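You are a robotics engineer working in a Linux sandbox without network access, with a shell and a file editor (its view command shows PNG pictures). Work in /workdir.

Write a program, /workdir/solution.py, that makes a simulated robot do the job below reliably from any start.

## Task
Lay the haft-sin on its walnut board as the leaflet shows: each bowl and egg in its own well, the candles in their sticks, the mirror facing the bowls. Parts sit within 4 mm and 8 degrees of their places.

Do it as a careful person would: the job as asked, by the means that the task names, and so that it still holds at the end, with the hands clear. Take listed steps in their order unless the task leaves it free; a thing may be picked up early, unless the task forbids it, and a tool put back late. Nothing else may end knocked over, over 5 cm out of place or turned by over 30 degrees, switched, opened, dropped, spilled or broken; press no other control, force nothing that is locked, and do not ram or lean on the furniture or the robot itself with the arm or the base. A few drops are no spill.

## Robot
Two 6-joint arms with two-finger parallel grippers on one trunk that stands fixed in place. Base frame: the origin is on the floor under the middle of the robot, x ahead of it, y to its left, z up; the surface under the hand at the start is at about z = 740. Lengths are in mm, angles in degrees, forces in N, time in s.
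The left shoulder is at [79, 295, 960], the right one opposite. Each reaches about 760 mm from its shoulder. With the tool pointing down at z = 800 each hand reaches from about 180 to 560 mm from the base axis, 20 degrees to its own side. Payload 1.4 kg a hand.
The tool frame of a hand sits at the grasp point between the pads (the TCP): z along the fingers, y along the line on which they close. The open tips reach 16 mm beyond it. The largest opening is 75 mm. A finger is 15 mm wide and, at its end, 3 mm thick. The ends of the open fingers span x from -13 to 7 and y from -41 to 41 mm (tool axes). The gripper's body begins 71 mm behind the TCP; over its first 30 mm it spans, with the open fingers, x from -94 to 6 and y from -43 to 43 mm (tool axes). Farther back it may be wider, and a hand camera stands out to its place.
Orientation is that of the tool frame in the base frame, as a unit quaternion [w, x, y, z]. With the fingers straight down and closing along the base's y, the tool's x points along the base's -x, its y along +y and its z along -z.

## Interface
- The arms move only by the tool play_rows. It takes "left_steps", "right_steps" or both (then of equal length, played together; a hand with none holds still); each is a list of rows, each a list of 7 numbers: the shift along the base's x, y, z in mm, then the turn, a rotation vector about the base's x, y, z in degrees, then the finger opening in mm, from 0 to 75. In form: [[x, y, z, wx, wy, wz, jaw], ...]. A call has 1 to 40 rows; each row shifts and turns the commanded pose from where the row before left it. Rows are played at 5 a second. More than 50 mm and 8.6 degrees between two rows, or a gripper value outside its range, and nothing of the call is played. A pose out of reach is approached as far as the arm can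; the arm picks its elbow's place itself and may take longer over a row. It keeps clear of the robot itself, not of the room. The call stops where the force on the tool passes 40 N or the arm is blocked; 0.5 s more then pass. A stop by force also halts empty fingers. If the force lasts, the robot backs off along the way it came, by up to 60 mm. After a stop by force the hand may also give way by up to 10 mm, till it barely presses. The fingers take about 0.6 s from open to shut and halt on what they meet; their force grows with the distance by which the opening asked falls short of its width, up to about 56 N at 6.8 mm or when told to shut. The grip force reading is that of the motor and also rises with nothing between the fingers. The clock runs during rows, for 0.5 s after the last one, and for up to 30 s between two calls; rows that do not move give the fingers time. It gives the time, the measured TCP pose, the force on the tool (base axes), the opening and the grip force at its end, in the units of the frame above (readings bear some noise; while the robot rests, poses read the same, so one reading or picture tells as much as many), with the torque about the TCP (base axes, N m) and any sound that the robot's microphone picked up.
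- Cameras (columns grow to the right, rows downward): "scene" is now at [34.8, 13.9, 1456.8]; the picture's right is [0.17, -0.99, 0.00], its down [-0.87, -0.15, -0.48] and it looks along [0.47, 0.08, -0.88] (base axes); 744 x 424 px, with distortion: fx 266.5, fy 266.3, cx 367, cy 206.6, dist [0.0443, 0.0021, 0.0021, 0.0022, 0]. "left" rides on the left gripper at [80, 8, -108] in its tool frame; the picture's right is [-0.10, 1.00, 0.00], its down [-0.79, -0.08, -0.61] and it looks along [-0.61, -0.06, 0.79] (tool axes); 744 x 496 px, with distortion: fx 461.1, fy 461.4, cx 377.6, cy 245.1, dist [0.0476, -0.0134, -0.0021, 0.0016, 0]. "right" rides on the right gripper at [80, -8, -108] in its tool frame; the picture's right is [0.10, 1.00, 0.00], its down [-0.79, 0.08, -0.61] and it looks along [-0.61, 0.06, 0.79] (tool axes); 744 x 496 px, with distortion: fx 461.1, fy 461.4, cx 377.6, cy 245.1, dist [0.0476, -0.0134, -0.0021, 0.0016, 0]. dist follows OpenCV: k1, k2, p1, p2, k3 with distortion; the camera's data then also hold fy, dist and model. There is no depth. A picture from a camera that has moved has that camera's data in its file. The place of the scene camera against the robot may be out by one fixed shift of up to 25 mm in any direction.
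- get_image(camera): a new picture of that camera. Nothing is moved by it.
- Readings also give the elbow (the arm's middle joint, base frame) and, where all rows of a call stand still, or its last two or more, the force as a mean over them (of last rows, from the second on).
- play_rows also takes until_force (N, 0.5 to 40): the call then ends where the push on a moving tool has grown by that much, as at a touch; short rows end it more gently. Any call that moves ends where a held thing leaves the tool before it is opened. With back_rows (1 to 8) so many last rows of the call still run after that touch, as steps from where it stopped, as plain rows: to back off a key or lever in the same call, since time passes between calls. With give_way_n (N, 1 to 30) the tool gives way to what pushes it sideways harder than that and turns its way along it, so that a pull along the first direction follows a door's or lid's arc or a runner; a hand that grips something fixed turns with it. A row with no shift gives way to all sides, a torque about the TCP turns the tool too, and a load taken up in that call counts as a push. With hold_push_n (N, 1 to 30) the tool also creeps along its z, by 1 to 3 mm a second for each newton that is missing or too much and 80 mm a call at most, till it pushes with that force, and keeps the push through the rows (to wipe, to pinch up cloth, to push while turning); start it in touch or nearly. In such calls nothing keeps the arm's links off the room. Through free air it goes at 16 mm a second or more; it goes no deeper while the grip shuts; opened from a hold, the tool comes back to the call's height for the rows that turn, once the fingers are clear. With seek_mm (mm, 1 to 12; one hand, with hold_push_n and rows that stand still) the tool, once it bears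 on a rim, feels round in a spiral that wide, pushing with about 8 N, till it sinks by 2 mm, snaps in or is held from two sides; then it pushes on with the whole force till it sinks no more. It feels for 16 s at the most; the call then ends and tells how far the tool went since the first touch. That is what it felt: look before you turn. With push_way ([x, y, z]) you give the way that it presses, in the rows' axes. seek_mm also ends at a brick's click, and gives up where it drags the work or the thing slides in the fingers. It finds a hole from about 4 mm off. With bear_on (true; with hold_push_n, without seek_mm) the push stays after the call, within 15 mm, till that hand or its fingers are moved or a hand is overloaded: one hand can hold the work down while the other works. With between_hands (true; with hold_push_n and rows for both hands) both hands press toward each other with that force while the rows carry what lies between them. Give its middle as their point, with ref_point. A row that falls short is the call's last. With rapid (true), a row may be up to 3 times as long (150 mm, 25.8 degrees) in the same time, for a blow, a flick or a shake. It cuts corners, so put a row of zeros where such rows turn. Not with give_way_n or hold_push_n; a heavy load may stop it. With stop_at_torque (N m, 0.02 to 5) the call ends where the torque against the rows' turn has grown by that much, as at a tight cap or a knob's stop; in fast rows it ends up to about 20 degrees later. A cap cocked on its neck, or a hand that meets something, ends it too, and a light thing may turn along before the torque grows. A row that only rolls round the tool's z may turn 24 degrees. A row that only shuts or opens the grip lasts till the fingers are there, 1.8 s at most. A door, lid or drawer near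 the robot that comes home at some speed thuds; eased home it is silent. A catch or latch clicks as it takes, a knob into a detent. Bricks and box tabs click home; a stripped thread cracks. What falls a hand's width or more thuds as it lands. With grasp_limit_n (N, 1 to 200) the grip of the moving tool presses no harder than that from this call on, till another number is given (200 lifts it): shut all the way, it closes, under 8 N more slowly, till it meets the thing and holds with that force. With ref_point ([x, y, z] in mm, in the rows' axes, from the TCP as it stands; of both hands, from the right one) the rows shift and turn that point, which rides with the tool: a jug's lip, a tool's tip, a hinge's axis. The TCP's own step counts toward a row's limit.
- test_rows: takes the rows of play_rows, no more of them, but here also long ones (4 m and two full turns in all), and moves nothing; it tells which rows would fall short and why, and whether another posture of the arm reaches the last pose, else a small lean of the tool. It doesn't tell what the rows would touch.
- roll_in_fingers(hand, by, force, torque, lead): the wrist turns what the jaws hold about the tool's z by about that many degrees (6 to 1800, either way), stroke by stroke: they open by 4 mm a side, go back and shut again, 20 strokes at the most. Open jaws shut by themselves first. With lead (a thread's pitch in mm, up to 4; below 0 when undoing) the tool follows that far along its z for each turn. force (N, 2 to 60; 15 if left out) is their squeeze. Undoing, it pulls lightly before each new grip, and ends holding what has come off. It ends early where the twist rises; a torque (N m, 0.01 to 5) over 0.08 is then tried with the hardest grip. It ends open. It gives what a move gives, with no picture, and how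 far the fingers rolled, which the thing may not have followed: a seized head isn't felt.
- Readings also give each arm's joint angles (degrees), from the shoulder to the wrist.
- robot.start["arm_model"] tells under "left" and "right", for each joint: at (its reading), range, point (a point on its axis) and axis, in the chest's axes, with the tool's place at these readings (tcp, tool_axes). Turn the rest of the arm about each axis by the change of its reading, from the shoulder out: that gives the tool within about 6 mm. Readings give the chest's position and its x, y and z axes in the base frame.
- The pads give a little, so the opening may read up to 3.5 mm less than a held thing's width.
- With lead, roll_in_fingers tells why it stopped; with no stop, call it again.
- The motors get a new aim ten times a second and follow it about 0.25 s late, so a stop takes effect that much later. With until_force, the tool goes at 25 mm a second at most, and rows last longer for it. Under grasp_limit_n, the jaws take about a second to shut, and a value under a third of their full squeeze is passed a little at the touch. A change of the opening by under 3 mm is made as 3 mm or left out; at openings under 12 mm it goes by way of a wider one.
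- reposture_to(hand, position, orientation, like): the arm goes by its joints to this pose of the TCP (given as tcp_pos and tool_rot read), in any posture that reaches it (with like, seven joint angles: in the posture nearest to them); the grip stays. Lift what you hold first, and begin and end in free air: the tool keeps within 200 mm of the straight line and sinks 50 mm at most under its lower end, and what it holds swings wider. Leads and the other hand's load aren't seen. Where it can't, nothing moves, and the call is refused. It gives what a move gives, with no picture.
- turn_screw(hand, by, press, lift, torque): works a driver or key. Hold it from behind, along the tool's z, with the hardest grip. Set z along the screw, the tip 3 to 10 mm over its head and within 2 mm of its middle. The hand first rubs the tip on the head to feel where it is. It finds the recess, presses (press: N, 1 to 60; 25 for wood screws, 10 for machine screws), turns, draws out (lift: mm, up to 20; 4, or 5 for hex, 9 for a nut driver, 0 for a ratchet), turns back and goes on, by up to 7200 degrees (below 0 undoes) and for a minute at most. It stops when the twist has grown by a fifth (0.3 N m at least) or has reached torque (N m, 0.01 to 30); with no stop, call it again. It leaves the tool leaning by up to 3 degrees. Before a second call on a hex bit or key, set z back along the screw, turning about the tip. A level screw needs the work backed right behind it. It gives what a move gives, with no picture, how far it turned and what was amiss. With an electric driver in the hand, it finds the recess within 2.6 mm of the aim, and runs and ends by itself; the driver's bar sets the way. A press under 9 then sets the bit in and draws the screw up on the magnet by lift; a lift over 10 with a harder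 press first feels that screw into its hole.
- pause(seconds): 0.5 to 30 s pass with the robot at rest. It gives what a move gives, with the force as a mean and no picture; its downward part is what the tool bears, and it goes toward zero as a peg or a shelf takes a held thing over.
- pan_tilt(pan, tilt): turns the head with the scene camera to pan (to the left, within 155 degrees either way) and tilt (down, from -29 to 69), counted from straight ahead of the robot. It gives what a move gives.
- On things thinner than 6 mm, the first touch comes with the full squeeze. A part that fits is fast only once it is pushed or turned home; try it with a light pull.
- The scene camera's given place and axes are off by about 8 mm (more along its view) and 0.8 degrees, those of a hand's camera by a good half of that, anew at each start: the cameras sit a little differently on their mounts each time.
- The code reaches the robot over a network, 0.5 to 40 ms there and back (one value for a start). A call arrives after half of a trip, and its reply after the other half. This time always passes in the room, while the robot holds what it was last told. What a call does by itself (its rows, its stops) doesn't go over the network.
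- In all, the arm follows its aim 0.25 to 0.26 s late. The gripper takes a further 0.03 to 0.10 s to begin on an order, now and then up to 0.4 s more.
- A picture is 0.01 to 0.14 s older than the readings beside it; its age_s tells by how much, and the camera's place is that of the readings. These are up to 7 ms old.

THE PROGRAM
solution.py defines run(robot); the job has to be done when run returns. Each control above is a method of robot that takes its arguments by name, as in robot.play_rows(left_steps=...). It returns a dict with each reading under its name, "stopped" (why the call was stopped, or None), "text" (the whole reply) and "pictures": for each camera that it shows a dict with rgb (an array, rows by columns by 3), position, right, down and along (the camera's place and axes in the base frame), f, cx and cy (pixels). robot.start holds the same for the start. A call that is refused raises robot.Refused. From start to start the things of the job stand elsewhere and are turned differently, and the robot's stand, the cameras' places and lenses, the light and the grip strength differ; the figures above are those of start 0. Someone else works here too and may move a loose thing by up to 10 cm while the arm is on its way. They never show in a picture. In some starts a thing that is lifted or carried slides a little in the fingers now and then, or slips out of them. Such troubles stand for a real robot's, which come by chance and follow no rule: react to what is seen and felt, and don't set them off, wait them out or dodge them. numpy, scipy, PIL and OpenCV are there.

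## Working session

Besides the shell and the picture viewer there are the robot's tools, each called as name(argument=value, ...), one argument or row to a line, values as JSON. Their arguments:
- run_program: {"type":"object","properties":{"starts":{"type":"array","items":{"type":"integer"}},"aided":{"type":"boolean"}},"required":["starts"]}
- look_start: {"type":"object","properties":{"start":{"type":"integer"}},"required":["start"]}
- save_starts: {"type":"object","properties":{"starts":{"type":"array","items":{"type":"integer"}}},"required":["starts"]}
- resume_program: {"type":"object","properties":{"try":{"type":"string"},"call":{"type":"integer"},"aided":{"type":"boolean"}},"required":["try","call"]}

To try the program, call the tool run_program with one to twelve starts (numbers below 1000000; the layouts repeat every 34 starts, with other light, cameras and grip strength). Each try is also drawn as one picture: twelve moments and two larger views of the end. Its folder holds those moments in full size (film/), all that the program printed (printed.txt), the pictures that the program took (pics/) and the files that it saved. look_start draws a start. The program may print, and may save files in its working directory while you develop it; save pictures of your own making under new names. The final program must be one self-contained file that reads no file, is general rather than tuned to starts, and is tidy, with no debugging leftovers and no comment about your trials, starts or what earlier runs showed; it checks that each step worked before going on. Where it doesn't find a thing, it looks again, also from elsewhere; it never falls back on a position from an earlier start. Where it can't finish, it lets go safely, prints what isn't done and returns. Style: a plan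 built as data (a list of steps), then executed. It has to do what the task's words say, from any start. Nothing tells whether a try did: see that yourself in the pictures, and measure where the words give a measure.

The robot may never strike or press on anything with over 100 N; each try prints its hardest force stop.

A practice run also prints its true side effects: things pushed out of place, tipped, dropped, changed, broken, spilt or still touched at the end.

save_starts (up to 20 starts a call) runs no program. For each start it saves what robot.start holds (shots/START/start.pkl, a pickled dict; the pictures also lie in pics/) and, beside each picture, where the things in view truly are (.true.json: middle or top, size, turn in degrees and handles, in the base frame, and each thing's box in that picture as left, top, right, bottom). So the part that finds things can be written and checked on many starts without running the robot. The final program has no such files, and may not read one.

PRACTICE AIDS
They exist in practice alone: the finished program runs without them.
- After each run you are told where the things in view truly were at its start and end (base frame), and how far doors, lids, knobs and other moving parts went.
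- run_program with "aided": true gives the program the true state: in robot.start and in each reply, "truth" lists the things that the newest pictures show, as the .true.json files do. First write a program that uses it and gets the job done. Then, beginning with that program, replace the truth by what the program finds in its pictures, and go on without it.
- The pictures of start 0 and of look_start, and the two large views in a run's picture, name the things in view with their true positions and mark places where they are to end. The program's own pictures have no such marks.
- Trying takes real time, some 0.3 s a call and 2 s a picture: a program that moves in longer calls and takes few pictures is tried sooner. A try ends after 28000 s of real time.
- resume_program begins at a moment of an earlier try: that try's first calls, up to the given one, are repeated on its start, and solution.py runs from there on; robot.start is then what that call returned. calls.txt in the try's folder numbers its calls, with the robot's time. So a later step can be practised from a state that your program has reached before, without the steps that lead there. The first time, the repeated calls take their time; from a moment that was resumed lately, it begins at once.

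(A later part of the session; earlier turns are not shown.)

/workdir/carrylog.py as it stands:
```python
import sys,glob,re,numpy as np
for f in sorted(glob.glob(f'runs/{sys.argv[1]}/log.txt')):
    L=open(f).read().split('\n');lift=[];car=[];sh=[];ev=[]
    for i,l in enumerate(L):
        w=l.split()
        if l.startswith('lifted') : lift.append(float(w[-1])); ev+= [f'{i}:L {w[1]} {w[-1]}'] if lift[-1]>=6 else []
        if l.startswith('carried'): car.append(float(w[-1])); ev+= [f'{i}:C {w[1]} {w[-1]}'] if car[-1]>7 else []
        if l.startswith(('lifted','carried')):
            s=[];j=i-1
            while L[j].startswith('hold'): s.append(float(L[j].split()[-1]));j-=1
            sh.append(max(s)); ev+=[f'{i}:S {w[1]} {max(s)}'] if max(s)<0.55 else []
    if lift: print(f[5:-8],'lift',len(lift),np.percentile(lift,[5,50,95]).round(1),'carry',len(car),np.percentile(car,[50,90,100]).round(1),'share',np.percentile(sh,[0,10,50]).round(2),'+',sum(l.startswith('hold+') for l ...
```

run_program(
  starts=[318,319,320,321,322,323,324,325,326,327,328,329],
  aided=false,
)

```text
start 318: the program ran to its end; ended at 1180 s after 856 calls; force stops 0; side effects: none; picture: runs/028_start318/film.png
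truly, at the start (base frame, mm): walnut haft-sin board middle [438.0, 43.0, 751.0], turned -90.0 degrees; garlic bowl middle [363.0, 315.0, 772.0], turned -91.0 degrees; sumac bowl middle [447.0, 435.0, 764.0], turned -91.0 degrees; coin bowl middle [527.0, 313.0, 766.0], turned -91.0 degrees; oleaster bowl middle [364.0, 401.0, 768.0], turned -91.0 degrees; apple bowl middle [445.0, 279.0, 779.0], turned -91.0 degrees; sprout bowl middle [544.0, 423.0, 774.0], turned 104.0 degrees; pudding bowl middle [446.0, 357.0, 762.0], turned -91.0 degrees; pink painted egg ornament middle [372.0, -319.0, 776.0], turned -95.0 degrees; brass candlestick middle [461.0, -198.0, 778.0], turned -95.0 degrees; red candle middle [541.0, -204.0, 786.0], turned -95.0 degrees; yellow painted egg ornament middle [381.0, -219.0, 776.0], turned -95.0 degrees; brass candlestick middle [447.0, -354.0, 778.0], turned -95.0 degrees; red candle middle [526.0, -363.0, 786.0], turned -95.0 degrees; brass mirror foot middle [454.0, -276.0, 756.0], turned -95.0 degrees; arched mirror middle [547.0, -285.0, 801.0], turned -95.0 degrees
truly, at the end (base frame, mm): walnut haft-sin board middle [438.0, 43.0, 751.0], turned -90.0 degrees; garlic bowl middle [365.0, 163.0, 782.0], turned -127.0 degrees; sumac bowl middle [367.0, 82.0, 774.0], turned -144.0 degrees; coin bowl middle [366.0, 2.0, 776.0], turned -146.0 degrees; oleaster bowl middle [366.0, -76.0, 778.0], turned -158.0 degrees; apple bowl middle [442.0, 123.0, 789.0], turned -52.0 degrees; sprout bowl middle [441.0, 43.0, 784.0], turned 97.0 degrees; pudding bowl middle [443.0, -38.0, 772.0], turned 170.0 degrees; pink painted egg ornament middle [443.0, 186.0, 786.0], turned -62.0 degrees; brass candlestick middle [516.0, -69.0, 788.0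], turned -90.0 degrees; red candle middle [516.0, -69.0, 849.0], turned -60.0 degrees; yellow painted egg ornament middle [442.0, -100.0, 786.0], turned -62.0 degrees; brass candlestick middle [516.0, 155.0, 788.0], turned -43.0 degrees; red candle middle [516.0, 156.0, 849.0], turned -63.0 degrees; brass mirror foot middle [521.0, 44.0, 766.0], turned -90.0 degrees; arched mirror middle [522.0, 44.0, 819.0], turned -90.0 degrees
left stick: the stick isn't seen to come up; trying again
Putting back the stick: the stick isn't seen to come up
The haft-sin is laid.
calls 856 pics 260 time 1180.4 cpu 156

start 319: the program ran to its end; ended at 1470 s after 1117 calls; force stops 0; side effects: none; picture: runs/028_start319/film.png
truly, at the start (base frame, mm): walnut haft-sin board middle [511.0, -60.0, 751.0], turned -90.0 degrees; garlic bowl middle [406.0, 224.0, 772.0], turned -94.0 degrees; sumac bowl middle [497.0, 338.0, 764.0], turned -94.0 degrees; coin bowl middle [570.0, 211.0, 766.0], turned -94.0 degrees; oleaster bowl middle [412.0, 309.0, 768.0], turned -94.0 degrees; apple bowl middle [485.0, 183.0, 779.0], turned -94.0 degrees; sprout bowl middle [601.0, 343.0, 774.0], turned -52.0 degrees; pudding bowl middle [491.0, 260.0, 762.0], turned -94.0 degrees; pink painted egg ornament middle [434.0, -425.0, 776.0], turned -89.0 degrees; brass candlestick middle [509.0, -295.0, 778.0], turned -89.0 degrees; red candle middle [589.0, -291.0, 786.0], turned -89.0 degrees; yellow painted egg ornament middle [431.0, -325.0, 776.0], turned -89.0 degrees; brass candlestick middle [513.0, -451.0, 778.0], turned -89.0 degrees; red candle middle [593.0, -451.0, 786.0], turned -89.0 degrees; brass mirror foot middle [507.0, -357.0, 756.0], turned 11.0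 degrees; arched mirror middle [604.0, -371.0, 801.0], turned -89.0 degrees
truly, at the end (base frame, mm): walnut haft-sin board middle [511.0, -60.0, 751.0], turned -90.0 degrees; garlic bowl middle [438.0, 60.0, 782.0], turned -122.0 degrees; sumac bowl middle [439.0, -19.0, 774.0], turned -137.0 degrees; coin bowl middle [439.0, -99.0, 776.0], turned -129.0 degrees; oleaster bowl middle [439.0, -179.0, 778.0], turned -144.0 degrees; apple bowl middle [514.0, 20.0, 789.0], turned -50.0 degrees; sprout bowl middle [515.0, -60.0, 784.0], turned -27.0 degrees; pudding bowl middle [516.0, -140.0, 772.0], turned -103.0 degrees; pink painted egg ornament middle [515.0, 83.0, 786.0], turned -54.0 degrees; brass candlestick middle [588.0, 53.0, 788.0], turned -56.0 degrees; red candle middle [589.0, 53.0, 849.0], turned -57.0 degrees; yellow painted egg ornament middle [515.0, -202.0, 786.0], turned -31.0 degrees; brass candlestick middle [589.0, -171.0, 788.0], turned -58.0 degrees; red candle middle [589.0, -171.0, 848.0], turned -67.0 degrees; brass mirror foot middle [593.0, -58.0, 766.0], turned 90.0 degrees; arched mirror middle [594.0, -58.0, 819.0], turned -90.0 degrees
foot: the yellow egg isn't where it was; trying again
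mirror: the mirror isn't seen to come up; trying again
sprouts: the sprouts can't be made out in the fingers; trying again
Putting back the sprouts: the sprouts isn't seen to come up
The haft-sin is laid.
calls 1117 pics 314 time 1470.0 cpu 213

start 320: the program ran to its end; ended at 1080 s after 812 calls; force stops 0; side effects: none; picture: runs/028_start320/film.png
truly, at the start (base frame, mm): walnut haft-sin board middle [414.0, 43.0, 751.0], turned -92.0 degrees; garlic bowl middle [343.0, 310.0, 772.0], turned -91.0 degrees; sumac bowl middle [423.0, 444.0, 764.0], turned -32.0 degrees; coin bowl middle [507.0, 306.0, 766.0], turned -91.0 degrees; oleaster bowl middle [345.0, 396.0, 768.0], turned -91.0 degrees; apple bowl middle [425.0, 273.0, 779.0], turned -91.0 degrees; sprout bowl middle [509.0, 392.0, 774.0], turned -91.0 degrees; pudding bowl middle [426.0, 351.0, 762.0], turned -91.0 degrees; pink painted egg ornament middle [340.0, -320.0, 776.0], turned -91.0 degrees; brass candlestick middle [419.0, -193.0, 778.0], turned -91.0 degrees; red candle middle [499.0, -192.0, 786.0], turned -91.0 degrees; yellow painted egg ornament middle [341.0, -220.0, 776.0], turned -91.0 degrees; brass candlestick middle [397.0, -348.0, 778.0], turned 180.0 degrees; red candle middle [497.0, -352.0, 786.0], turned -91.0 degrees; brass mirror foot middle [418.0, -271.0, 756.0], turned -91.0 degrees; arched mirror middle [511.0, -272.0, 801.0], turned -91.0 degrees
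truly, at the end (base frame, mm): walnut haft-sin board middle [414.0, 43.0, 751.0], turned -92.0 degrees; garlic bowl middle [345.0, 166.0, 782.0], turned -129.0 degrees; sumac bowl middle [343.0, 86.0, 774.0], turned -102.0 degrees; coin bowl middle [339.0, 6.0, 776.0], turned -149.0 degrees; oleaster bowl middle [337.0, -74.0, 778.0], turned -164.0 degrees; apple bowl middle [420.0, 123.0, 789.0], turned -54.0 degrees; sprout bowl middle [417.0, 42.0, 784.0], turned -99.0 degrees; pudding bowl middle [414.0, -37.0, 772.0], turned -164.0 degrees; pink painted egg ornament middle [422.0, 185.0, 786.0], turned -52.0 degrees; brass candlestick middle [496.0, 152.0, 788.0], turned -55.0 degrees; red candle middle [496.0, 152.0, 849.0], turned -60.0 degrees; yellow painted egg ornament middle [412.0, -100.0, 786.0], turned -78.0 degrees; brass candlestick middle [487.0, -72.0, 788.0], turned -144.0 degrees; red candle middle [488.0, -71.0, 849.0], turned -55.0 degrees; brass mirror foot middle [496.0, 41.0, 766.0], turned -93.0 degrees; arched mirror middle [496.0, 40.0, 819.0], turned -93.0 degrees
The haft-sin is laid.
calls 812 pics 235 time 1079.8 cpu 120

start 321: the program ran to its end; ended at 1165 s after 842 calls; force stops 0; side effects: none; picture: runs/028_start321/film.png
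truly, at the start (base frame, mm): walnut haft-sin board middle [421.0, 96.0, 751.0], turned -92.0 degrees; garlic bowl middle [356.0, 366.0, 772.0], turned -87.0 degrees; sumac bowl middle [431.0, 492.0, 764.0], turned -87.0 degrees; coin bowl middle [520.0, 376.0, 766.0], turned -87.0 degrees; oleaster bowl middle [351.0, 452.0, 768.0], turned -87.0 degrees; apple bowl middle [440.0, 336.0, 779.0], turned -87.0 degrees; sprout bowl middle [509.0, 492.0, 774.0], turned -110.0 degrees; pudding bowl middle [435.0, 414.0, 762.0], turned -87.0 degrees; pink painted egg ornament middle [329.0, -274.0, 776.0], turned -90.0 degrees; brass candlestick middle [406.0, -146.0, 778.0], turned -90.0 degrees; red candle middle [486.0, -143.0, 786.0], turned -90.0 degrees; yellow painted egg ornament middle [328.0, -174.0, 776.0], turned -90.0 degrees; brass candlestick middle [396.0, -315.0, 778.0], turned -122.0 degrees; red candle middle [487.0, -303.0, 786.0], turned -90.0 degrees; brass mirror foot middle [406.0, -224.0, 756.0], turned -90.0 degrees; arched mirror middle [499.0, -223.0, 801.0], turned -90.0 degrees
truly, at the end (base frame, mm): walnut haft-sin board middle [422.0, 96.0, 751.0], turned -92.0 degrees; garlic bowl middle [353.0, 217.0, 782.0], turned -142.0 degrees; sumac bowl middle [350.0, 139.0, 774.0], turned -152.0 degrees; coin bowl middle [347.0, 58.0, 776.0], turned -147.0 degrees; oleaster bowl middle [346.0, -21.0, 778.0], turned -162.0 degrees; apple bowl middle [428.0, 176.0, 789.0], turned -130.0 degrees; sprout bowl middle [425.0, 97.0, 784.0], turned -131.0 degrees; pudding bowl middle [423.0, 17.0, 772.0], turned 180.0 degrees; pink painted egg ornament middle [429.0, 240.0, 786.0], turned -95.0 degrees; brass candlestick middle [504.0, 206.0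, 788.0], turned -49.0 degrees; red candle middle [504.0, 206.0, 849.0], turned -55.0 degrees; yellow painted egg ornament middle [421.0, -46.0, 786.0], turned -73.0 degrees; brass candlestick middle [496.0, -18.0, 788.0], turned -88.0 degrees; red candle middle [495.0, -18.0, 848.0], turned -57.0 degrees; brass mirror foot middle [505.0, 95.0, 766.0], turned -92.0 degrees; arched mirror middle [505.0, 96.0, 819.0], turned -93.0 degrees
left stick: the stick isn't seen to come up; trying again
garlic: the garlic isn't where it was; trying again
The haft-sin is laid.
calls 842 pics 254 time 1165.1 cpu 157

start 322: the program ran to its end; ended at 1240 s after 935 calls; force stops 0; side effects: none; picture: runs/028_start322/film.png
truly, at the start (base frame, mm): walnut haft-sin board middle [403.0, 48.0, 751.0], turned -90.0 degrees; garlic bowl middle [342.0, 311.0, 772.0], turned -91.0 degrees; sumac bowl middle [427.0, 430.0, 764.0], turned -91.0 degrees; coin bowl middle [506.0, 307.0, 766.0], turned -91.0 degrees; oleaster bowl middle [344.0, 397.0, 768.0], turned -91.0 degrees; apple bowl middle [423.0, 274.0, 779.0], turned -91.0 degrees; sprout bowl middle [510.0, 433.0, 774.0], turned -127.0 degrees; pudding bowl middle [425.0, 352.0, 762.0], turned -91.0 degrees; pink painted egg ornament middle [337.0, -325.0, 776.0], turned -90.0 degrees; brass candlestick middle [415.0, -197.0, 778.0], turned -90.0 degrees; red candle middle [495.0, -195.0, 786.0], turned -90.0 degrees; yellow painted egg ornament middle [337.0, -225.0, 776.0], turned -90.0 degrees; brass candlestick middle [415.0, -353.0, 778.0], turned -90.0 degrees; red candle middle [495.0, -355.0, 786.0], turned -90.0 degrees; brass mirror foot middle [436.0, -264.0, 756.0], turned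 -1.0 degrees; arched mirror middle [508.0, -275.0, 801.0], turned -90.0 degrees
truly, at the end (base frame, mm): walnut haft-sin board middle [403.0, 48.0, 751.0], turned -90.0 degrees; garlic bowl middle [329.0, 168.0, 782.0], turned -129.0 degrees; sumac bowl middle [331.0, 88.0, 774.0], turned -158.0 degrees; coin bowl middle [330.0, 8.0, 776.0], turned -149.0 degrees; oleaster bowl middle [331.0, -71.0, 778.0], turned -163.0 degrees; apple bowl middle [407.0, 129.0, 789.0], turned -133.0 degrees; sprout bowl middle [406.0, 48.0, 784.0], turned -138.0 degrees; pudding bowl middle [407.0, -31.0, 772.0], turned 167.0 degrees; pink painted egg ornament middle [406.0, 192.0, 786.0], turned -49.0 degrees; brass candlestick middle [480.0, 160.0, 788.0], turned -59.0 degrees; red candle middle [482.0, -62.0, 849.0], turned -54.0 degrees; yellow painted egg ornament middle [408.0, -94.0, 786.0], turned -75.0 degrees; brass candlestick middle [481.0, -63.0, 788.0], turned -53.0 degrees; red candle middle [480.0, 160.0, 849.0], turned -56.0 degrees; brass mirror foot middle [486.0, 49.0, 766.0], turned 90.0 degrees; arched mirror middle [486.0, 49.0, 819.0], turned -90.0 degrees
left stick: the stick isn't seen to come up; trying again
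The haft-sin is laid.
calls 935 pics 269 time 1240.3 cpu 162

start 323: the program ran to its end; ended at 1156 s after 858 calls; force stops 0; side effects: none; picture: runs/028_start323/film.png
truly, at the start (base frame, mm): walnut haft-sin board middle [390.0, 46.0, 751.0], turned -92.0 degrees; garlic bowl middle [338.0, 312.0, 772.0], turned -90.0 degrees; sumac bowl middle [420.0, 433.0, 764.0], turned -90.0 degrees; coin bowl middle [526.0, 293.0, 766.0], turned 83.0 degrees; oleaster bowl middle [338.0, 398.0, 768.0], turned -90.0 degrees; apple bowl middle [420.0, 277.0, 779.0], turned -90.0 degrees; sprout bowl middle [497.0, 409.0, 774.0], turned 20.0 degrees; pudding bowl middle [420.0, 355.0, 762.0], turned -90.0 degrees; pink painted egg ornament middle [337.0, -312.0, 776.0], turned -92.0 degrees; brass candlestick middle [420.0, -187.0, 778.0], turned -92.0 degrees; red candle middle [500.0, -189.0, 786.0], turned -92.0 degrees; yellow painted egg ornament middle [341.0, -212.0, 776.0], turned -92.0 degrees; brass candlestick middle [441.0, -337.0, 778.0], turned -41.0 degrees; red candle middle [493.0, -349.0, 786.0], turned -92.0 degrees; brass mirror foot middle [436.0, -261.0, 756.0], turned -115.0 degrees; arched mirror middle [510.0, -269.0, 801.0], turned -92.0 degrees
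truly, at the end (base frame, mm): walnut haft-sin board middle [390.0, 46.0, 751.0], turned -92.0 degrees; garlic bowl middle [321.0, 168.0, 782.0], turned -128.0 degrees; sumac bowl middle [319.0, 88.0, 774.0], turned -158.0 degrees; coin bowl middle [316.0, 9.0, 776.0], turned 36.0 degrees; oleaster bowl middle [314.0, -71.0, 778.0], turned -164.0 degrees; apple bowl middle [396.0, 125.0, 789.0], turned -37.0 degrees; sprout bowl middle [394.0, 46.0, 784.0], turned 10.0 degrees; pudding bowl middle [393.0, -34.0, 772.0], turned 167.0 degrees; pink painted egg ornament middle [398.0, 190.0, 786.0], turned 23.0 degrees; brass candlestick middle [464.0, -68.0, 788.0], turned -81.0 degrees; red candle middle [464.0, -68.0, 848.0], turned -56.0 degrees; yellow painted egg ornament middle [391.0, -96.0, 786.0], turned -88.0 degrees; brass candlestick middle [471.0, 157.0, 788.0], turned 11.0 degrees; red candle middle [471.0, 157.0, 848.0], turned -58.0 degrees; brass mirror foot middle [473.0, 45.0, 766.0], turned -92.0 degrees; arched mirror middle [472.0, 45.0, 819.0], turned -92.0 degrees
left stick: the stick isn't seen to come up; trying again
apple: the apple isn't where it was; trying again
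The haft-sin is laid.
calls 858 pics 258 time 1156.2 cpu 165

start 324: the program ran to its end; ended at 1524 s after 1085 calls; force stops 0; side effects: none; picture: runs/028_start324/film.png
truly, at the start (base frame, mm): walnut haft-sin board middle [461.0, 144.0, 751.0], turned -93.0 degrees; garlic bowl middle [383.0, 409.0, 772.0], turned -90.0 degrees; sumac bowl middle [464.0, 530.0, 764.0], turned -90.0 degrees; coin bowl middle [547.0, 410.0, 766.0], turned -90.0 degrees; oleaster bowl middle [382.0, 495.0, 768.0], turned -90.0 degrees; apple bowl middle [465.0, 374.0, 779.0], turned -90.0 degrees; sprout bowl middle [546.0, 496.0, 774.0], turned -90.0 degrees; pudding bowl middle [465.0, 452.0, 762.0], turned -90.0 degrees; pink painted egg ornament middle [398.0, -218.0, 776.0], turned -89.0 degrees; brass candlestick middle [474.0, -89.0, 778.0], turned -89.0 degrees; red candle middle [553.0, -85.0, 786.0], turned -89.0 degrees; yellow painted egg ornament middle [396.0, -118.0, 776.0], turned -89.0 degrees; brass candlestick middle [476.0, -245.0, 778.0], turned -89.0 degrees; red candle middle [556.0, -245.0, 786.0], turned -89.0 degrees; brass mirror foot middle [475.0, -167.0, 756.0], turned -89.0 degrees; arched mirror middle [568.0, -165.0, 801.0], turned -89.0 degrees
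truly, at the end (base frame, mm): walnut haft-sin board middle [461.0, 144.0, 751.0], turned -93.0 degrees; garlic bowl middle [394.0, 267.0, 782.0], turned -113.0 degrees; sumac bowl middle [391.0, 186.0, 774.0], turned -157.0 degrees; coin bowl middle [387.0, 107.0, 776.0], turned -141.0 degrees; oleaster bowl middle [383.0, 27.0, 778.0], turned -158.0 degrees; apple bowl middle [469.0, 223.0, 789.0], turned -129.0 degrees; sprout bowl middle [466.0, 143.0, 784.0], turned -111.0 degrees; pudding bowl middle [461.0, 64.0, 772.0], turned -70.0 degrees; pink painted egg ornament middle [472.0, 287.0, 786.0], turned -118.0 degrees; brass candlestick middle [544.0, 252.0, 788.0], turned -53.0 degrees; red candle middle [544.0, 252.0, 849.0], turned -58.0 degrees; yellow painted egg ornament middle [458.0, 1.0, 786.0], turned -103.0 degrees; brass candlestick middle [533.0, 28.0, 788.0], turned -62.0 degrees; red candle middle [533.0, 28.0, 849.0], turned -62.0 degrees; brass mirror foot middle [544.0, 141.0, 766.0], turned -92.0 degrees; arched mirror middle [544.0, 142.0, 819.0], turned -92.0 degrees
left stick: the stick isn't seen to come up; trying again
left stick: the stick isn't seen to come up; trying again
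mirror: the pink egg isn't where it was; trying again
mirror: the left arm was stopped: stopped in row 3 (left hand): the held thing left the tool; the commanded pose is now the measured one; trying again
mirror: the pink egg isn't seen to come up; trying again
mirror: the mirror isn't seen to come up; trying again
The haft-sin is laid.
calls 1085 pics 313 time 1524.1 cpu 221

start 325: the program ran to its end; ended at 1743 s after 1207 calls; force stops 0; side effects: none; picture: runs/028_start325/film.png
truly, at the start (base frame, mm): walnut haft-sin board middle [504.0, 45.0, 751.0], turned -89.0 degrees; garlic bowl middle [418.0, 320.0, 772.0], turned -94.0 degrees; sumac bowl middle [508.0, 435.0, 764.0], turned -94.0 degrees; coin bowl middle [581.0, 308.0, 766.0], turned -94.0 degrees; oleaster bowl middle [424.0, 406.0, 768.0], turned -94.0 degrees; apple bowl middle [497.0, 279.0, 779.0], turned -94.0 degrees; sprout bowl middle [583.0, 401.0, 774.0], turned 154.0 degrees; pudding bowl middle [503.0, 357.0, 762.0], turned -94.0 degrees; pink painted egg ornament middle [452.0, -332.0, 776.0], turned -85.0 degrees; brass candlestick middle [519.0, -198.0, 778.0], turned -85.0 degrees; red candle middle [599.0, -190.0, 786.0], turned -85.0 degrees; yellow painted egg ornament middle [444.0, -232.0, 776.0], turned -85.0 degrees; brass candlestick middle [559.0, -363.0, 778.0], turned -92.0 degrees; red candle middle [612.0, -349.0, 786.0], turned -85.0 degrees; brass mirror foot middle [526.0, -276.0, 756.0], turned -85.0 degrees; arched mirror middle [618.0, -269.0, 801.0], turned -85.0 degrees
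truly, at the end (base frame, mm): walnut haft-sin board middle [504.0, 45.0, 751.0], turned -89.0 degrees; garlic bowl middle [430.0, 163.0, 782.0], turned -138.0 degrees; sumac bowl middle [431.0, 84.0, 774.0], turned -140.0 degrees; coin bowl middle [432.0, 5.0, 776.0], turned -133.0 degrees; oleaster bowl middle [434.0, -75.0, 778.0], turned -160.0 degrees; apple bowl middle [506.0, 125.0, 789.0], turned -123.0 degrees; sprout bowl middle [507.0, 46.0, 784.0], turned 94.0 degrees; pudding bowl middle [509.0, -35.0, 772.0], turned -178.0 degrees; pink painted egg ornament middle [507.0, 187.0, 786.0], turned -63.0 degrees; brass candlestick middle [585.0, -66.0, 788.0], turned 106.0 degrees; red candle middle [580.0, 158.0, 849.0], turned -57.0 degrees; yellow painted egg ornament middle [509.0, -98.0, 786.0], turned -44.0 degrees; brass candlestick middle [581.0, 159.0, 788.0], turned -23.0 degrees; red candle middle [585.0, -66.0, 849.0], turned -77.0 degrees; brass mirror foot middle [521.0, -195.0, 756.0], turned -89.0 degrees; arched mirror middle [619.0, -269.0, 801.0], turned -85.0 degrees
left stick: the stick isn't seen to come up; trying again
Putting back the stick: the stick isn't seen to come up
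right stick: the right arm was stopped: stopped in row 6 (right hand): the held thing left the tool; the commanded pose is now the measured one; tryin
foot: the grip missed the foot; trying again
foot: the grip missed the foot; trying again
foot: the foot isn't seen to come up; trying again
Putting back the foot: the foot isn't seen to come up
foot: the left arm was stopped: stopped in row 4 (left hand): the held thing left the tool; the commanded pose is now the measured one; trying again
foot: there is no free way; trying again
foot: the grip missed the foot; trying again
foot: too many tries have failed
mirror: the foot isn't in place
senjed: the senjed isn't where it was; trying again
coins: too many tries have failed
foot: the foot can't be reached
mirror: the foot isn't in place
foot: the foot can't be reached
mirror: the foot isn't in place
Not done: foot, mirror
calls 1207 pics 363 time 1743.3 cpu 242

start 326: the program ran to its end; ended at 1141 s after 857 calls; force stops 0; side effects: none; picture: runs/028_start326/film.png
truly, at the start (base frame, mm): walnut haft-sin board middle [473.0, -13.0, 751.0], turned -91.0 degrees; garlic bowl middle [407.0, 260.0, 772.0], turned -86.0 degrees; sumac bowl middle [480.0, 387.0, 764.0], turned -86.0 degrees; coin bowl middle [581.0, 268.0, 766.0], turned 103.0 degrees; oleaster bowl middle [401.0, 346.0, 768.0], turned -86.0 degrees; apple bowl middle [491.0, 231.0, 779.0], turned -86.0 degrees; sprout bowl middle [564.0, 358.0, 774.0], turned -86.0 degrees; pudding bowl middle [486.0, 309.0, 762.0], turned -86.0 degrees; pink painted egg ornament middle [372.0, -370.0, 776.0], turned -90.0 degrees; brass candlestick middle [449.0, -242.0, 778.0], turned -90.0 degrees; red candle middle [529.0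, -239.0, 786.0], turned -90.0 degrees; yellow painted egg ornament middle [371.0, -270.0, 776.0], turned -90.0 degrees; brass candlestick middle [480.0, -411.0, 778.0], turned -74.0 degrees; red candle middle [531.0, -399.0, 786.0], turned -90.0 degrees; brass mirror foot middle [450.0, -320.0, 756.0], turned -90.0 degrees; arched mirror middle [543.0, -319.0, 801.0], turned -90.0 degrees
truly, at the end (base frame, mm): walnut haft-sin board middle [473.0, -13.0, 751.0], turned -91.0 degrees; garlic bowl middle [403.0, 108.0, 782.0], turned -118.0 degrees; sumac bowl middle [401.0, 29.0, 774.0], turned -146.0 degrees; coin bowl middle [399.0, -51.0, 776.0], turned 61.0 degrees; oleaster bowl middle [397.0, -131.0, 778.0], turned -145.0 degrees; apple bowl middle [478.0, 66.0, 789.0], turned -46.0 degrees; sprout bowl middle [476.0, -14.0, 784.0], turned -89.0 degrees; pudding bowl middle [475.0, -93.0, 772.0], turned 170.0 degrees; pink painted egg ornament middle [481.0, 129.0, 786.0], turned -43.0 degrees; brass candlestick middle [552.0, 96.0, 788.0], turned -59.0 degrees; red candle middle [553.0, 97.0, 849.0], turned -40.0 degrees; yellow painted egg ornament middle [473.0, -156.0, 786.0], turned -44.0 degrees; brass candlestick middle [549.0, -127.0, 788.0], turned -39.0 degrees; red candle middle [548.0, -127.0, 849.0], turned -67.0 degrees; brass mirror foot middle [555.0, -15.0, 766.0], turned -92.0 degrees; arched mirror middle [555.0, -14.0, 819.0], turned -93.0 degrees
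The haft-sin is laid.
calls 857 pics 238 time 1141.0 cpu 143

start 327: the program ran to its end; ended at 1098 s after 802 calls; force stops 0; side effects: none; picture: runs/028_start327/film.png
truly, at the start (base frame, mm): walnut haft-sin board middle [411.0, 91.0, 751.0], turned -88.0 degrees; garlic bowl middle [314.0, 368.0, 772.0], turned -91.0 degrees; sumac bowl middle [397.0, 488.0, 764.0], turned -91.0 degrees; coin bowl middle [495.0, 361.0, 766.0], turned -180.0 degrees; oleaster bowl middle [315.0, 454.0, 768.0], turned -91.0 degrees; apple bowl middle [395.0, 332.0, 779.0], turned -91.0 degrees; sprout bowl middle [502.0, 473.0, 774.0], turned 148.0 degrees; pudding bowl middle [396.0, 410.0, 762.0], turned -91.0 degrees; pink painted egg ornament middle [335.0, -268.0, 776.0], turned -96.0 degrees; brass candlestick middle [426.0, -149.0, 778.0], turned -96.0 degrees; red candle middle [506.0, -156.0, 786.0], turned -96.0 degrees; yellow painted egg ornament middle [345.0, -169.0, 776.0], turned -96.0 degrees; brass candlestick middle [409.0, -304.0, 778.0], turned -96.0 degrees; red candle middle [489.0, -315.0, 786.0], turned -96.0 degrees; brass mirror foot middle [418.0, -227.0, 756.0], turned -96.0 degrees; arched mirror middle [510.0, -236.0, 801.0], turned -96.0 degrees
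truly, at the end (base frame, mm): walnut haft-sin board middle [411.0, 91.0, 751.0], turned -88.0 degrees; garlic bowl middle [334.0, 208.0, 782.0], turned -163.0 degrees; sumac bowl middle [337.0, 128.0, 774.0], turned -160.0 degrees; coin bowl middle [340.0, 48.0, 776.0], turned 121.0 degrees; oleaster bowl middle [343.0, -32.0, 778.0], turned 180.0 degrees; apple bowl middle [412.0, 171.0, 789.0], turned -125.0 degrees; sprout bowl middle [415.0, 91.0, 784.0], turned 136.0 degrees; pudding bowl middle [418.0, 12.0, 772.0], turned 173.0 degrees; pink painted egg ornament middle [410.0, 235.0, 786.0], turned -95.0 degrees; brass candlestick middle [486.0, 205.0, 788.0], turned -58.0 degrees; red candle middle [486.0, 205.0, 848.0], turned -66.0 degrees; yellow painted egg ornament middle [421.0, -53.0, 786.0], turned -69.0 degrees; brass candlestick middle [493.0, -19.0, 788.0], turned -64.0 degrees; red candle middle [493.0, -19.0, 849.0], turned -62.0 degrees; brass mirror foot middle [494.0, 95.0, 766.0], turned -88.0 degrees; arched mirror middle [494.0, 95.0, 819.0], turned -89.0 degrees
right stick: the stick isn't where it was; trying again
The haft-sin is laid.
calls 802 pics 246 time 1097.7 cpu 145

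start 328: the program ran to its end; ended at 1197 s after 864 calls; force stops 0; side effects: none; picture: runs/028_start328/film.png
truly, at the start (base frame, mm): walnut haft-sin board middle [387.0, 85.0, 751.0], turned -86.0 degrees; garlic bowl middle [335.0, 363.0, 772.0], turned -92.0 degrees; sumac bowl middle [421.0, 481.0, 764.0], turned -92.0 degrees; coin bowl middle [499.0, 357.0, 766.0], turned -92.0 degrees; oleaster bowl middle [338.0, 449.0, 768.0], turned -92.0 degrees; apple bowl middle [415.0, 325.0, 779.0], turned -92.0 degrees; sprout bowl middle [515.0, 490.0, 774.0], turned -144.0 degrees; pudding bowl middle [418.0, 403.0, 762.0], turned -92.0 degrees; pink painted egg ornament middle [337.0, -275.0, 776.0], turned -90.0 degrees; brass candlestick middle [415.0, -147.0, 778.0], turned -90.0 degrees; red candle middle [495.0, -145.0, 786.0], turned -90.0 degrees; yellow painted egg ornament middle [337.0, -175.0, 776.0], turned -90.0 degrees; brass candlestick middle [415.0, -303.0, 778.0], turned -90.0 degrees; red candle middle [495.0, -305.0, 786.0], turned -90.0 degrees; brass mirror foot middle [415.0, -225.0, 756.0], turned -90.0 degrees; arched mirror middle [508.0, -225.0, 801.0], turned -90.0 degrees
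truly, at the end (base frame, mm): walnut haft-sin board middle [387.0, 85.0, 751.0], turned -86.0 degrees; garlic bowl middle [305.0, 199.0, 782.0], turned -156.0 degrees; sumac bowl middle [311.0, 119.0, 774.0], turned -163.0 degrees; coin bowl middle [317.0, 39.0, 776.0], turned -133.0 degrees; oleaster bowl middle [323.0, -40.0, 778.0], turned -170.0 degrees; apple bowl middle [384.0, 165.0, 789.0], turned -116.0 degrees; sprout bowl middle [390.0, 85.0, 784.0], turned -159.0 degrees; pudding bowl middle [397.0, 6.0, 772.0], turned 173.0 degrees; pink painted egg ornament middle [380.0, 228.0, 786.0], turned -52.0 degrees; brass candlestick middle [455.0, 202.0, 788.0], turned -59.0 degrees; red candle middle [456.0, 202.0, 849.0], turned -60.0 degrees; yellow painted egg ornament middle [402.0, -57.0, 786.0], turned -57.0 degrees; brass candlestick middle [472.0, -21.0, 788.0], turned -56.0 degrees; red candle middle [472.0, -21.0, 849.0], turned -57.0 degrees; brass mirror foot middle [469.0, 92.0, 766.0], turned -86.0 degrees; arched mirror middle [470.0, 92.0, 819.0], turned -86.0 degrees
left stick: the stick isn't seen to come up; trying again
left stick: the stick isn't seen to come up; trying again
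The haft-sin is laid.
calls 864 pics 261 time 1197.2 cpu 145

start 329: the program ran to its end; ended at 1243 s after 891 calls; force stops 0; side effects: none; picture: runs/028_start329/film.png
truly, at the start (base frame, mm): walnut haft-sin board middle [410.0, 98.0, 751.0], turned -91.0 degrees; garlic bowl middle [343.0, 368.0, 772.0], turned -89.0 degrees; sumac bowl middle [423.0, 490.0, 764.0], turned -89.0 degrees; coin bowl middle [504.0, 355.0, 766.0], turned -87.0 degrees; oleaster bowl middle [341.0, 454.0, 768.0], turned -89.0 degrees; apple bowl middle [425.0, 334.0, 779.0], turned -89.0 degrees; sprout bowl middle [513.0, 458.0, 774.0], turned 40.0 degrees; pudding bowl middle [424.0, 412.0, 762.0], turned -89.0 degrees; pink painted egg ornament middle [337.0, -263.0, 776.0], turned -92.0 degrees; brass candlestick middle [420.0, -138.0, 778.0], turned -92.0 degrees; red candle middle [500.0, -140.0, 786.0], turned -92.0 degrees; yellow painted egg ornament middle [341.0, -163.0, 776.0], turned -92.0 degrees; brass candlestick middle [414.0, -294.0, 778.0], turned -92.0 degrees; red candle middle [493.0, -299.0, 786.0], turned -92.0 degrees; brass mirror foot middle [417.0, -216.0, 756.0], turned -92.0 degrees; arched mirror middle [510.0, -220.0, 801.0], turned -92.0 degrees
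truly, at the end (base frame, mm): walnut haft-sin board middle [410.0, 98.0, 751.0], turned -91.0 degrees; garlic bowl middle [341.0, 220.0, 782.0], turned -108.0 degrees; sumac bowl middle [339.0, 139.0, 774.0], turned -156.0 degrees; coin bowl middle [336.0, 60.0, 776.0], turned -144.0 degrees; oleaster bowl middle [335.0, -20.0, 778.0], turned -165.0 degrees; apple bowl middle [416.0, 178.0, 789.0], turned -132.0 degrees; sprout bowl middle [413.0, 98.0, 784.0], turned 75.0 degrees; pudding bowl middle [412.0, 17.0, 772.0], turned -113.0 degrees; pink painted egg ornament middle [418.0, 241.0, 786.0], turned -90.0 degrees; brass candlestick middle [492.0, 208.0, 788.0], turned -55.0 degrees; red candle middle [492.0, 208.0, 848.0], turned -65.0 degrees; yellow painted egg ornament middle [410.0, -45.0, 786.0], turned -79.0 degrees; brass candlestick middle [484.0, -16.0, 788.0], turned -60.0 degrees; red candle middle [484.0, -16.0, 849.0], turned -60.0 degrees; brass mirror foot middle [493.0, 97.0, 766.0], turned -91.0 degrees; arched mirror middle [493.0, 97.0, 819.0], turned -92.0 degrees
left stick: the stick isn't seen to come up; trying again
left stick: the stick isn't seen to come up; trying again
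sprouts: the sprouts isn't where it was; trying again
sprouts: the sprouts can't be made out in the fingers; trying again
Putting back the sprouts: the sprouts isn't seen to come up
The haft-sin is laid.
calls 891 pics 264 time 1242.7 cpu 166
```

```bash
cd /workdir; python3 carrylog.py '028*' | cut -c1-520; grep -m1 -B24 "come up" runs/028_start328/log.txt | cut -c1-130
```

```text
028_start318 lift 28 [-3.2  3.5 12.7] carry 90 [0.4 1.3 2.3] share [0.58 0.68 0.79] + 119 | 81:L stick 12.8, 85:L stick 12.67, 89:L stick 12.78, 94:L stick 9.3, 99:L stick 7.96, 103:L stick 10.04, 107:L stick 8.31, 111:L stick 6.65, 129:L stick 8.94, 132:L stick 6.12, 424:L mirror 7.55, 891:L coins 6.73
028_start319 lift 43 [-2.3  6.1 12. ] carry 94 [0.6 1.7 6.9] share [0.27 0.63 0.76] + 194 | 72:L stick 12.04, 77:L stick 7.41, 82:L stick 6.37, 234:L foot 9.13, 237:L foot 6.87, 240:L foot 6.59, 465:L mirror 9.02, 468:L mirror 9.86, 471:L mirror 7.18, 474:L mirror 7.78, 478:L mirror 7.31, 530:L mirror 6.92, 533:L mirror 6.08, 598:L apple 7.72, 603:L apple 8.07, 738:L sprouts 12.0, 738:S sprouts 0.3, 743:L sprouts 12.0, 743:S sprouts 0.35, 748:L sprouts 12.0, 748:S sprouts 0.27, 753:S sprouts 0.48, 758:S sprouts 0.2
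028_start320 lift 21 [-0.7  2.5  8.8] carry 89 [0.5 2.3 6.2] share [0.65 0.73 0.8 ] + 83 | 72:L stick 8.82, 76:L stick 10.42, 193:L foot 7.57, 381:L mirror 6.27, 804:L coins 7.32
028_start321 lift 29 [-0.7  4.7 12.1] carry 93 [0.5 1.4 3.2] share [0.67 0.7  0.78] + 121 | 72:L stick 12.49, 76:L stick 12.5, 80:L stick 10.89, 84:L stick 7.9, 89:L stick 9.0, 94:L stick 9.5, 98:L stick 7.74, 142:L stick 11.61, 145:L stick 9.57, 149:L stick 7.52, 449:L mirror 7.8, 452:L mirror 6.09, 710:L pink 7.4
028_start322 lift 26 [-0.9  3.4 12.4] carry 93 [0.5 1.8 7. ] share [0.64 0.69 0.79] + 127 | 71:L stick 13.4, 75:L stick 14.51, 78:L stick 8.99, 82:L stick 9.19, 87:L stick 9.24, 122:L stick 6.57, 125:L stick 6.29, 128:L stick 6.9, 135:C stick 7.01
028_start323 lift 28 [-2.   4.9 12.7] carry 93 [0.5 0.8 1.9] share [0.62 0.69 0.78] + 134 | 73:L stick 12.08, 78:L stick 13.3, 82:L stick 12.96, 86:L stick 10.26, 91:L stick 8.8, 95:L stick 6.74, 99:L stick 6.65, 143:L stick 9.87, 147:L stick 6.68, 151:L stick 6.83, 510:L mirror 7.53, 513:L mirror 6.24
028_start324 lift 49 [ 0.2  6.2 12.9] carry 88 [ 0.5  2.5 10.9] share [0.58 0.69 0.77] + 154 | 70:L stick 12.78, 75:L stick 12.54, 80:L stick 14.16, 85:L stick 12.36, 123:L stick 12.97, 128:L stick 12.4, 132:L stick 8.5, 136:L stick 8.58, 174:L stick 12.8, 178:L stick 8.76, 182:L stick 12.76, 238:L stick 11.2, 242:L stick 7.35, 295:L foot 11.6, 331:L foot 6.16, 566:L pink 12.46, 571:L pink 10.48, 576:L pink 7.37, 581:L pink 6.24, 619:L mirror 13.78, 622:L mirror 9.88, 625:L mirror 9.8, 628:L mirror 7.77, 684:L mirr
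028_start325 lift 54 [-2.1  6.6 13.3] carry 103 [0.4 2.5 5.4] share [0.65 0.71 0.82] + 119 | 72:L stick 13.37, 76:L stick 13.19, 80:L stick 12.99, 84:L stick 8.83, 89:L stick 9.75, 93:L stick 9.61, 98:L stick 11.14, 102:L stick 10.76, 121:L stick 9.02, 125:L stick 6.19, 180:L stick 6.71, 298:L foot 7.81, 329:L stick 6.22, 449:L foot 10.53, 452:L foot 8.53, 455:L foot 7.28, 511:L foot 13.45, 515:L foot 10.61, 518:L foot 10.29, 521:L foot 8.57, 525:L foot 8.59, 528:L foot 10.63, 531:L foot 7.84, 534:L foot 7.98, 573:
028_start326 lift 19 [-1.6  2.3  8.4] carry 89 [0.6 1.3 1.9] share [0.55 0.69 0.78] + 120 | 73:L stick 9.29, 415:L mirror 8.29, 475:L apple 6.46
028_start327 lift 19 [-1.8  4.3  8.4] carry 92 [0.6 2.1 5.6] share [0.61 0.69 0.79] + 108 | 87:L stick 10.16, 92:L stick 8.19, 164:L stick 6.09, 410:L mirror 7.27
028_start328 lift 30 [ 0.1  4.9 13.1] carry 94 [0.5 1.3 3.4] share [0.64 0.72 0.8 ] + 101 | 71:L stick 13.28, 75:L stick 14.57, 79:L stick 11.34, 83:L stick 9.7, 88:L stick 6.44, 126:L stick 12.98, 129:L stick 12.81, 132:L stick 9.38, 135:L stick 6.46, 174:L stick 10.71, 177:L stick 7.18, 905:L coins 6.17
028_start329 lift 38 [-0.8  6.2 12.1] carry 90 [0.5 1.6 2.7] share [0.28 0.69 0.79] + 125 | 71:L stick 12.53, 75:L stick 14.12, 80:L stick 9.18, 85:L stick 8.05, 126:L stick 10.07, 130:L stick 7.7, 133:L stick 8.05, 136:L stick 8.1, 141:L stick 6.03, 181:L stick 7.64, 185:L stick 6.06, 303:L foot 8.47, 486:L mirror 7.6, 671:L sprouts 12.0, 671:S sprouts 0.35, 676:L sprouts 12.0, 676:S sprouts 0.28, 681:L sprouts 12.0, 681:S sprouts 0.29, 686:L sprouts 12.0, 686:S sprouts 0.33, 766:L pink 9.92, 769:L pink 6.47, 935:
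candidate mirror [ 135.9 -362.9  -15.9] [-0.  -0.  -4.4] 0.31 0.39 1.0
stock garlic:0.91 pink egg:0.89 yellow egg:0.87 foot:0.87 apple:0.85 mirror:0.82 stick:0.81 candle:0.79 stick:0.78 senjed:0.77 sum
== left stick stick left 30 Grip(width=26.6, height=57, depth=4, headings=None, cost=0, spare=20) left stick 0 1
#21 c48 pick stick
refit stick [-0.3  0.5 -0.3] [-0. -0. -0.] 0.79
grasp stick [0.3 0.2 0.3] [-0.6 -0.4  0.3] 0.8 26.4
#22 c53 pick stick
gripped stick [-0.9  0.4 -1.2] [-0.  -0.1  0. ] 0.81
#23 c55 lift stick [-0.5  0.8 -1.7] [0.3 0.2 0. ] 22.0
hold stick [ 0.1  0.1 -0.2] [-0.  0.  0.] 0.76
hold+ stick [ 0.1  0.2 -0.2] [-0.  0.  0.] 0.76
lifted stick 13.28
#24 c57 lift stick [-0.5 -0.3 -0.2] [-0.   0.  -0.1] 28.0
hold stick [ 0.1  0.2 -0.3] [-0.   0.1  0. ] 0.76
hold+ stick [ 0.1  0.2 -0.3] [-0.  0.  0.] 0.76
lifted stick 14.57
#25 c59 lift stick [-0.4 -0.5 -0.1] [-0.1  0.  -0.1] 27.0
hold stick [-0.   0.2 -0.1] [-0.  0.  0.] 0.74
hold+ stick [-0.   0.2 -0. ] [-0.  0.  0.] 0.74
lifted stick 11.34
#26 c61 lift stick [-0.7 -0.4  0.1] [-0.1  0.  -0.1] 35.0
hold stick [ 0.1  0.2 -0.3] [-0.  -0.1  0. ] 0.74
hold+ stick [ 0.1  0.2 -0.3] [ 0.  -0.1 -0. ] 0.74
lifted stick 9.7
left stick: the stick isn't seen to come up; trying again
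```

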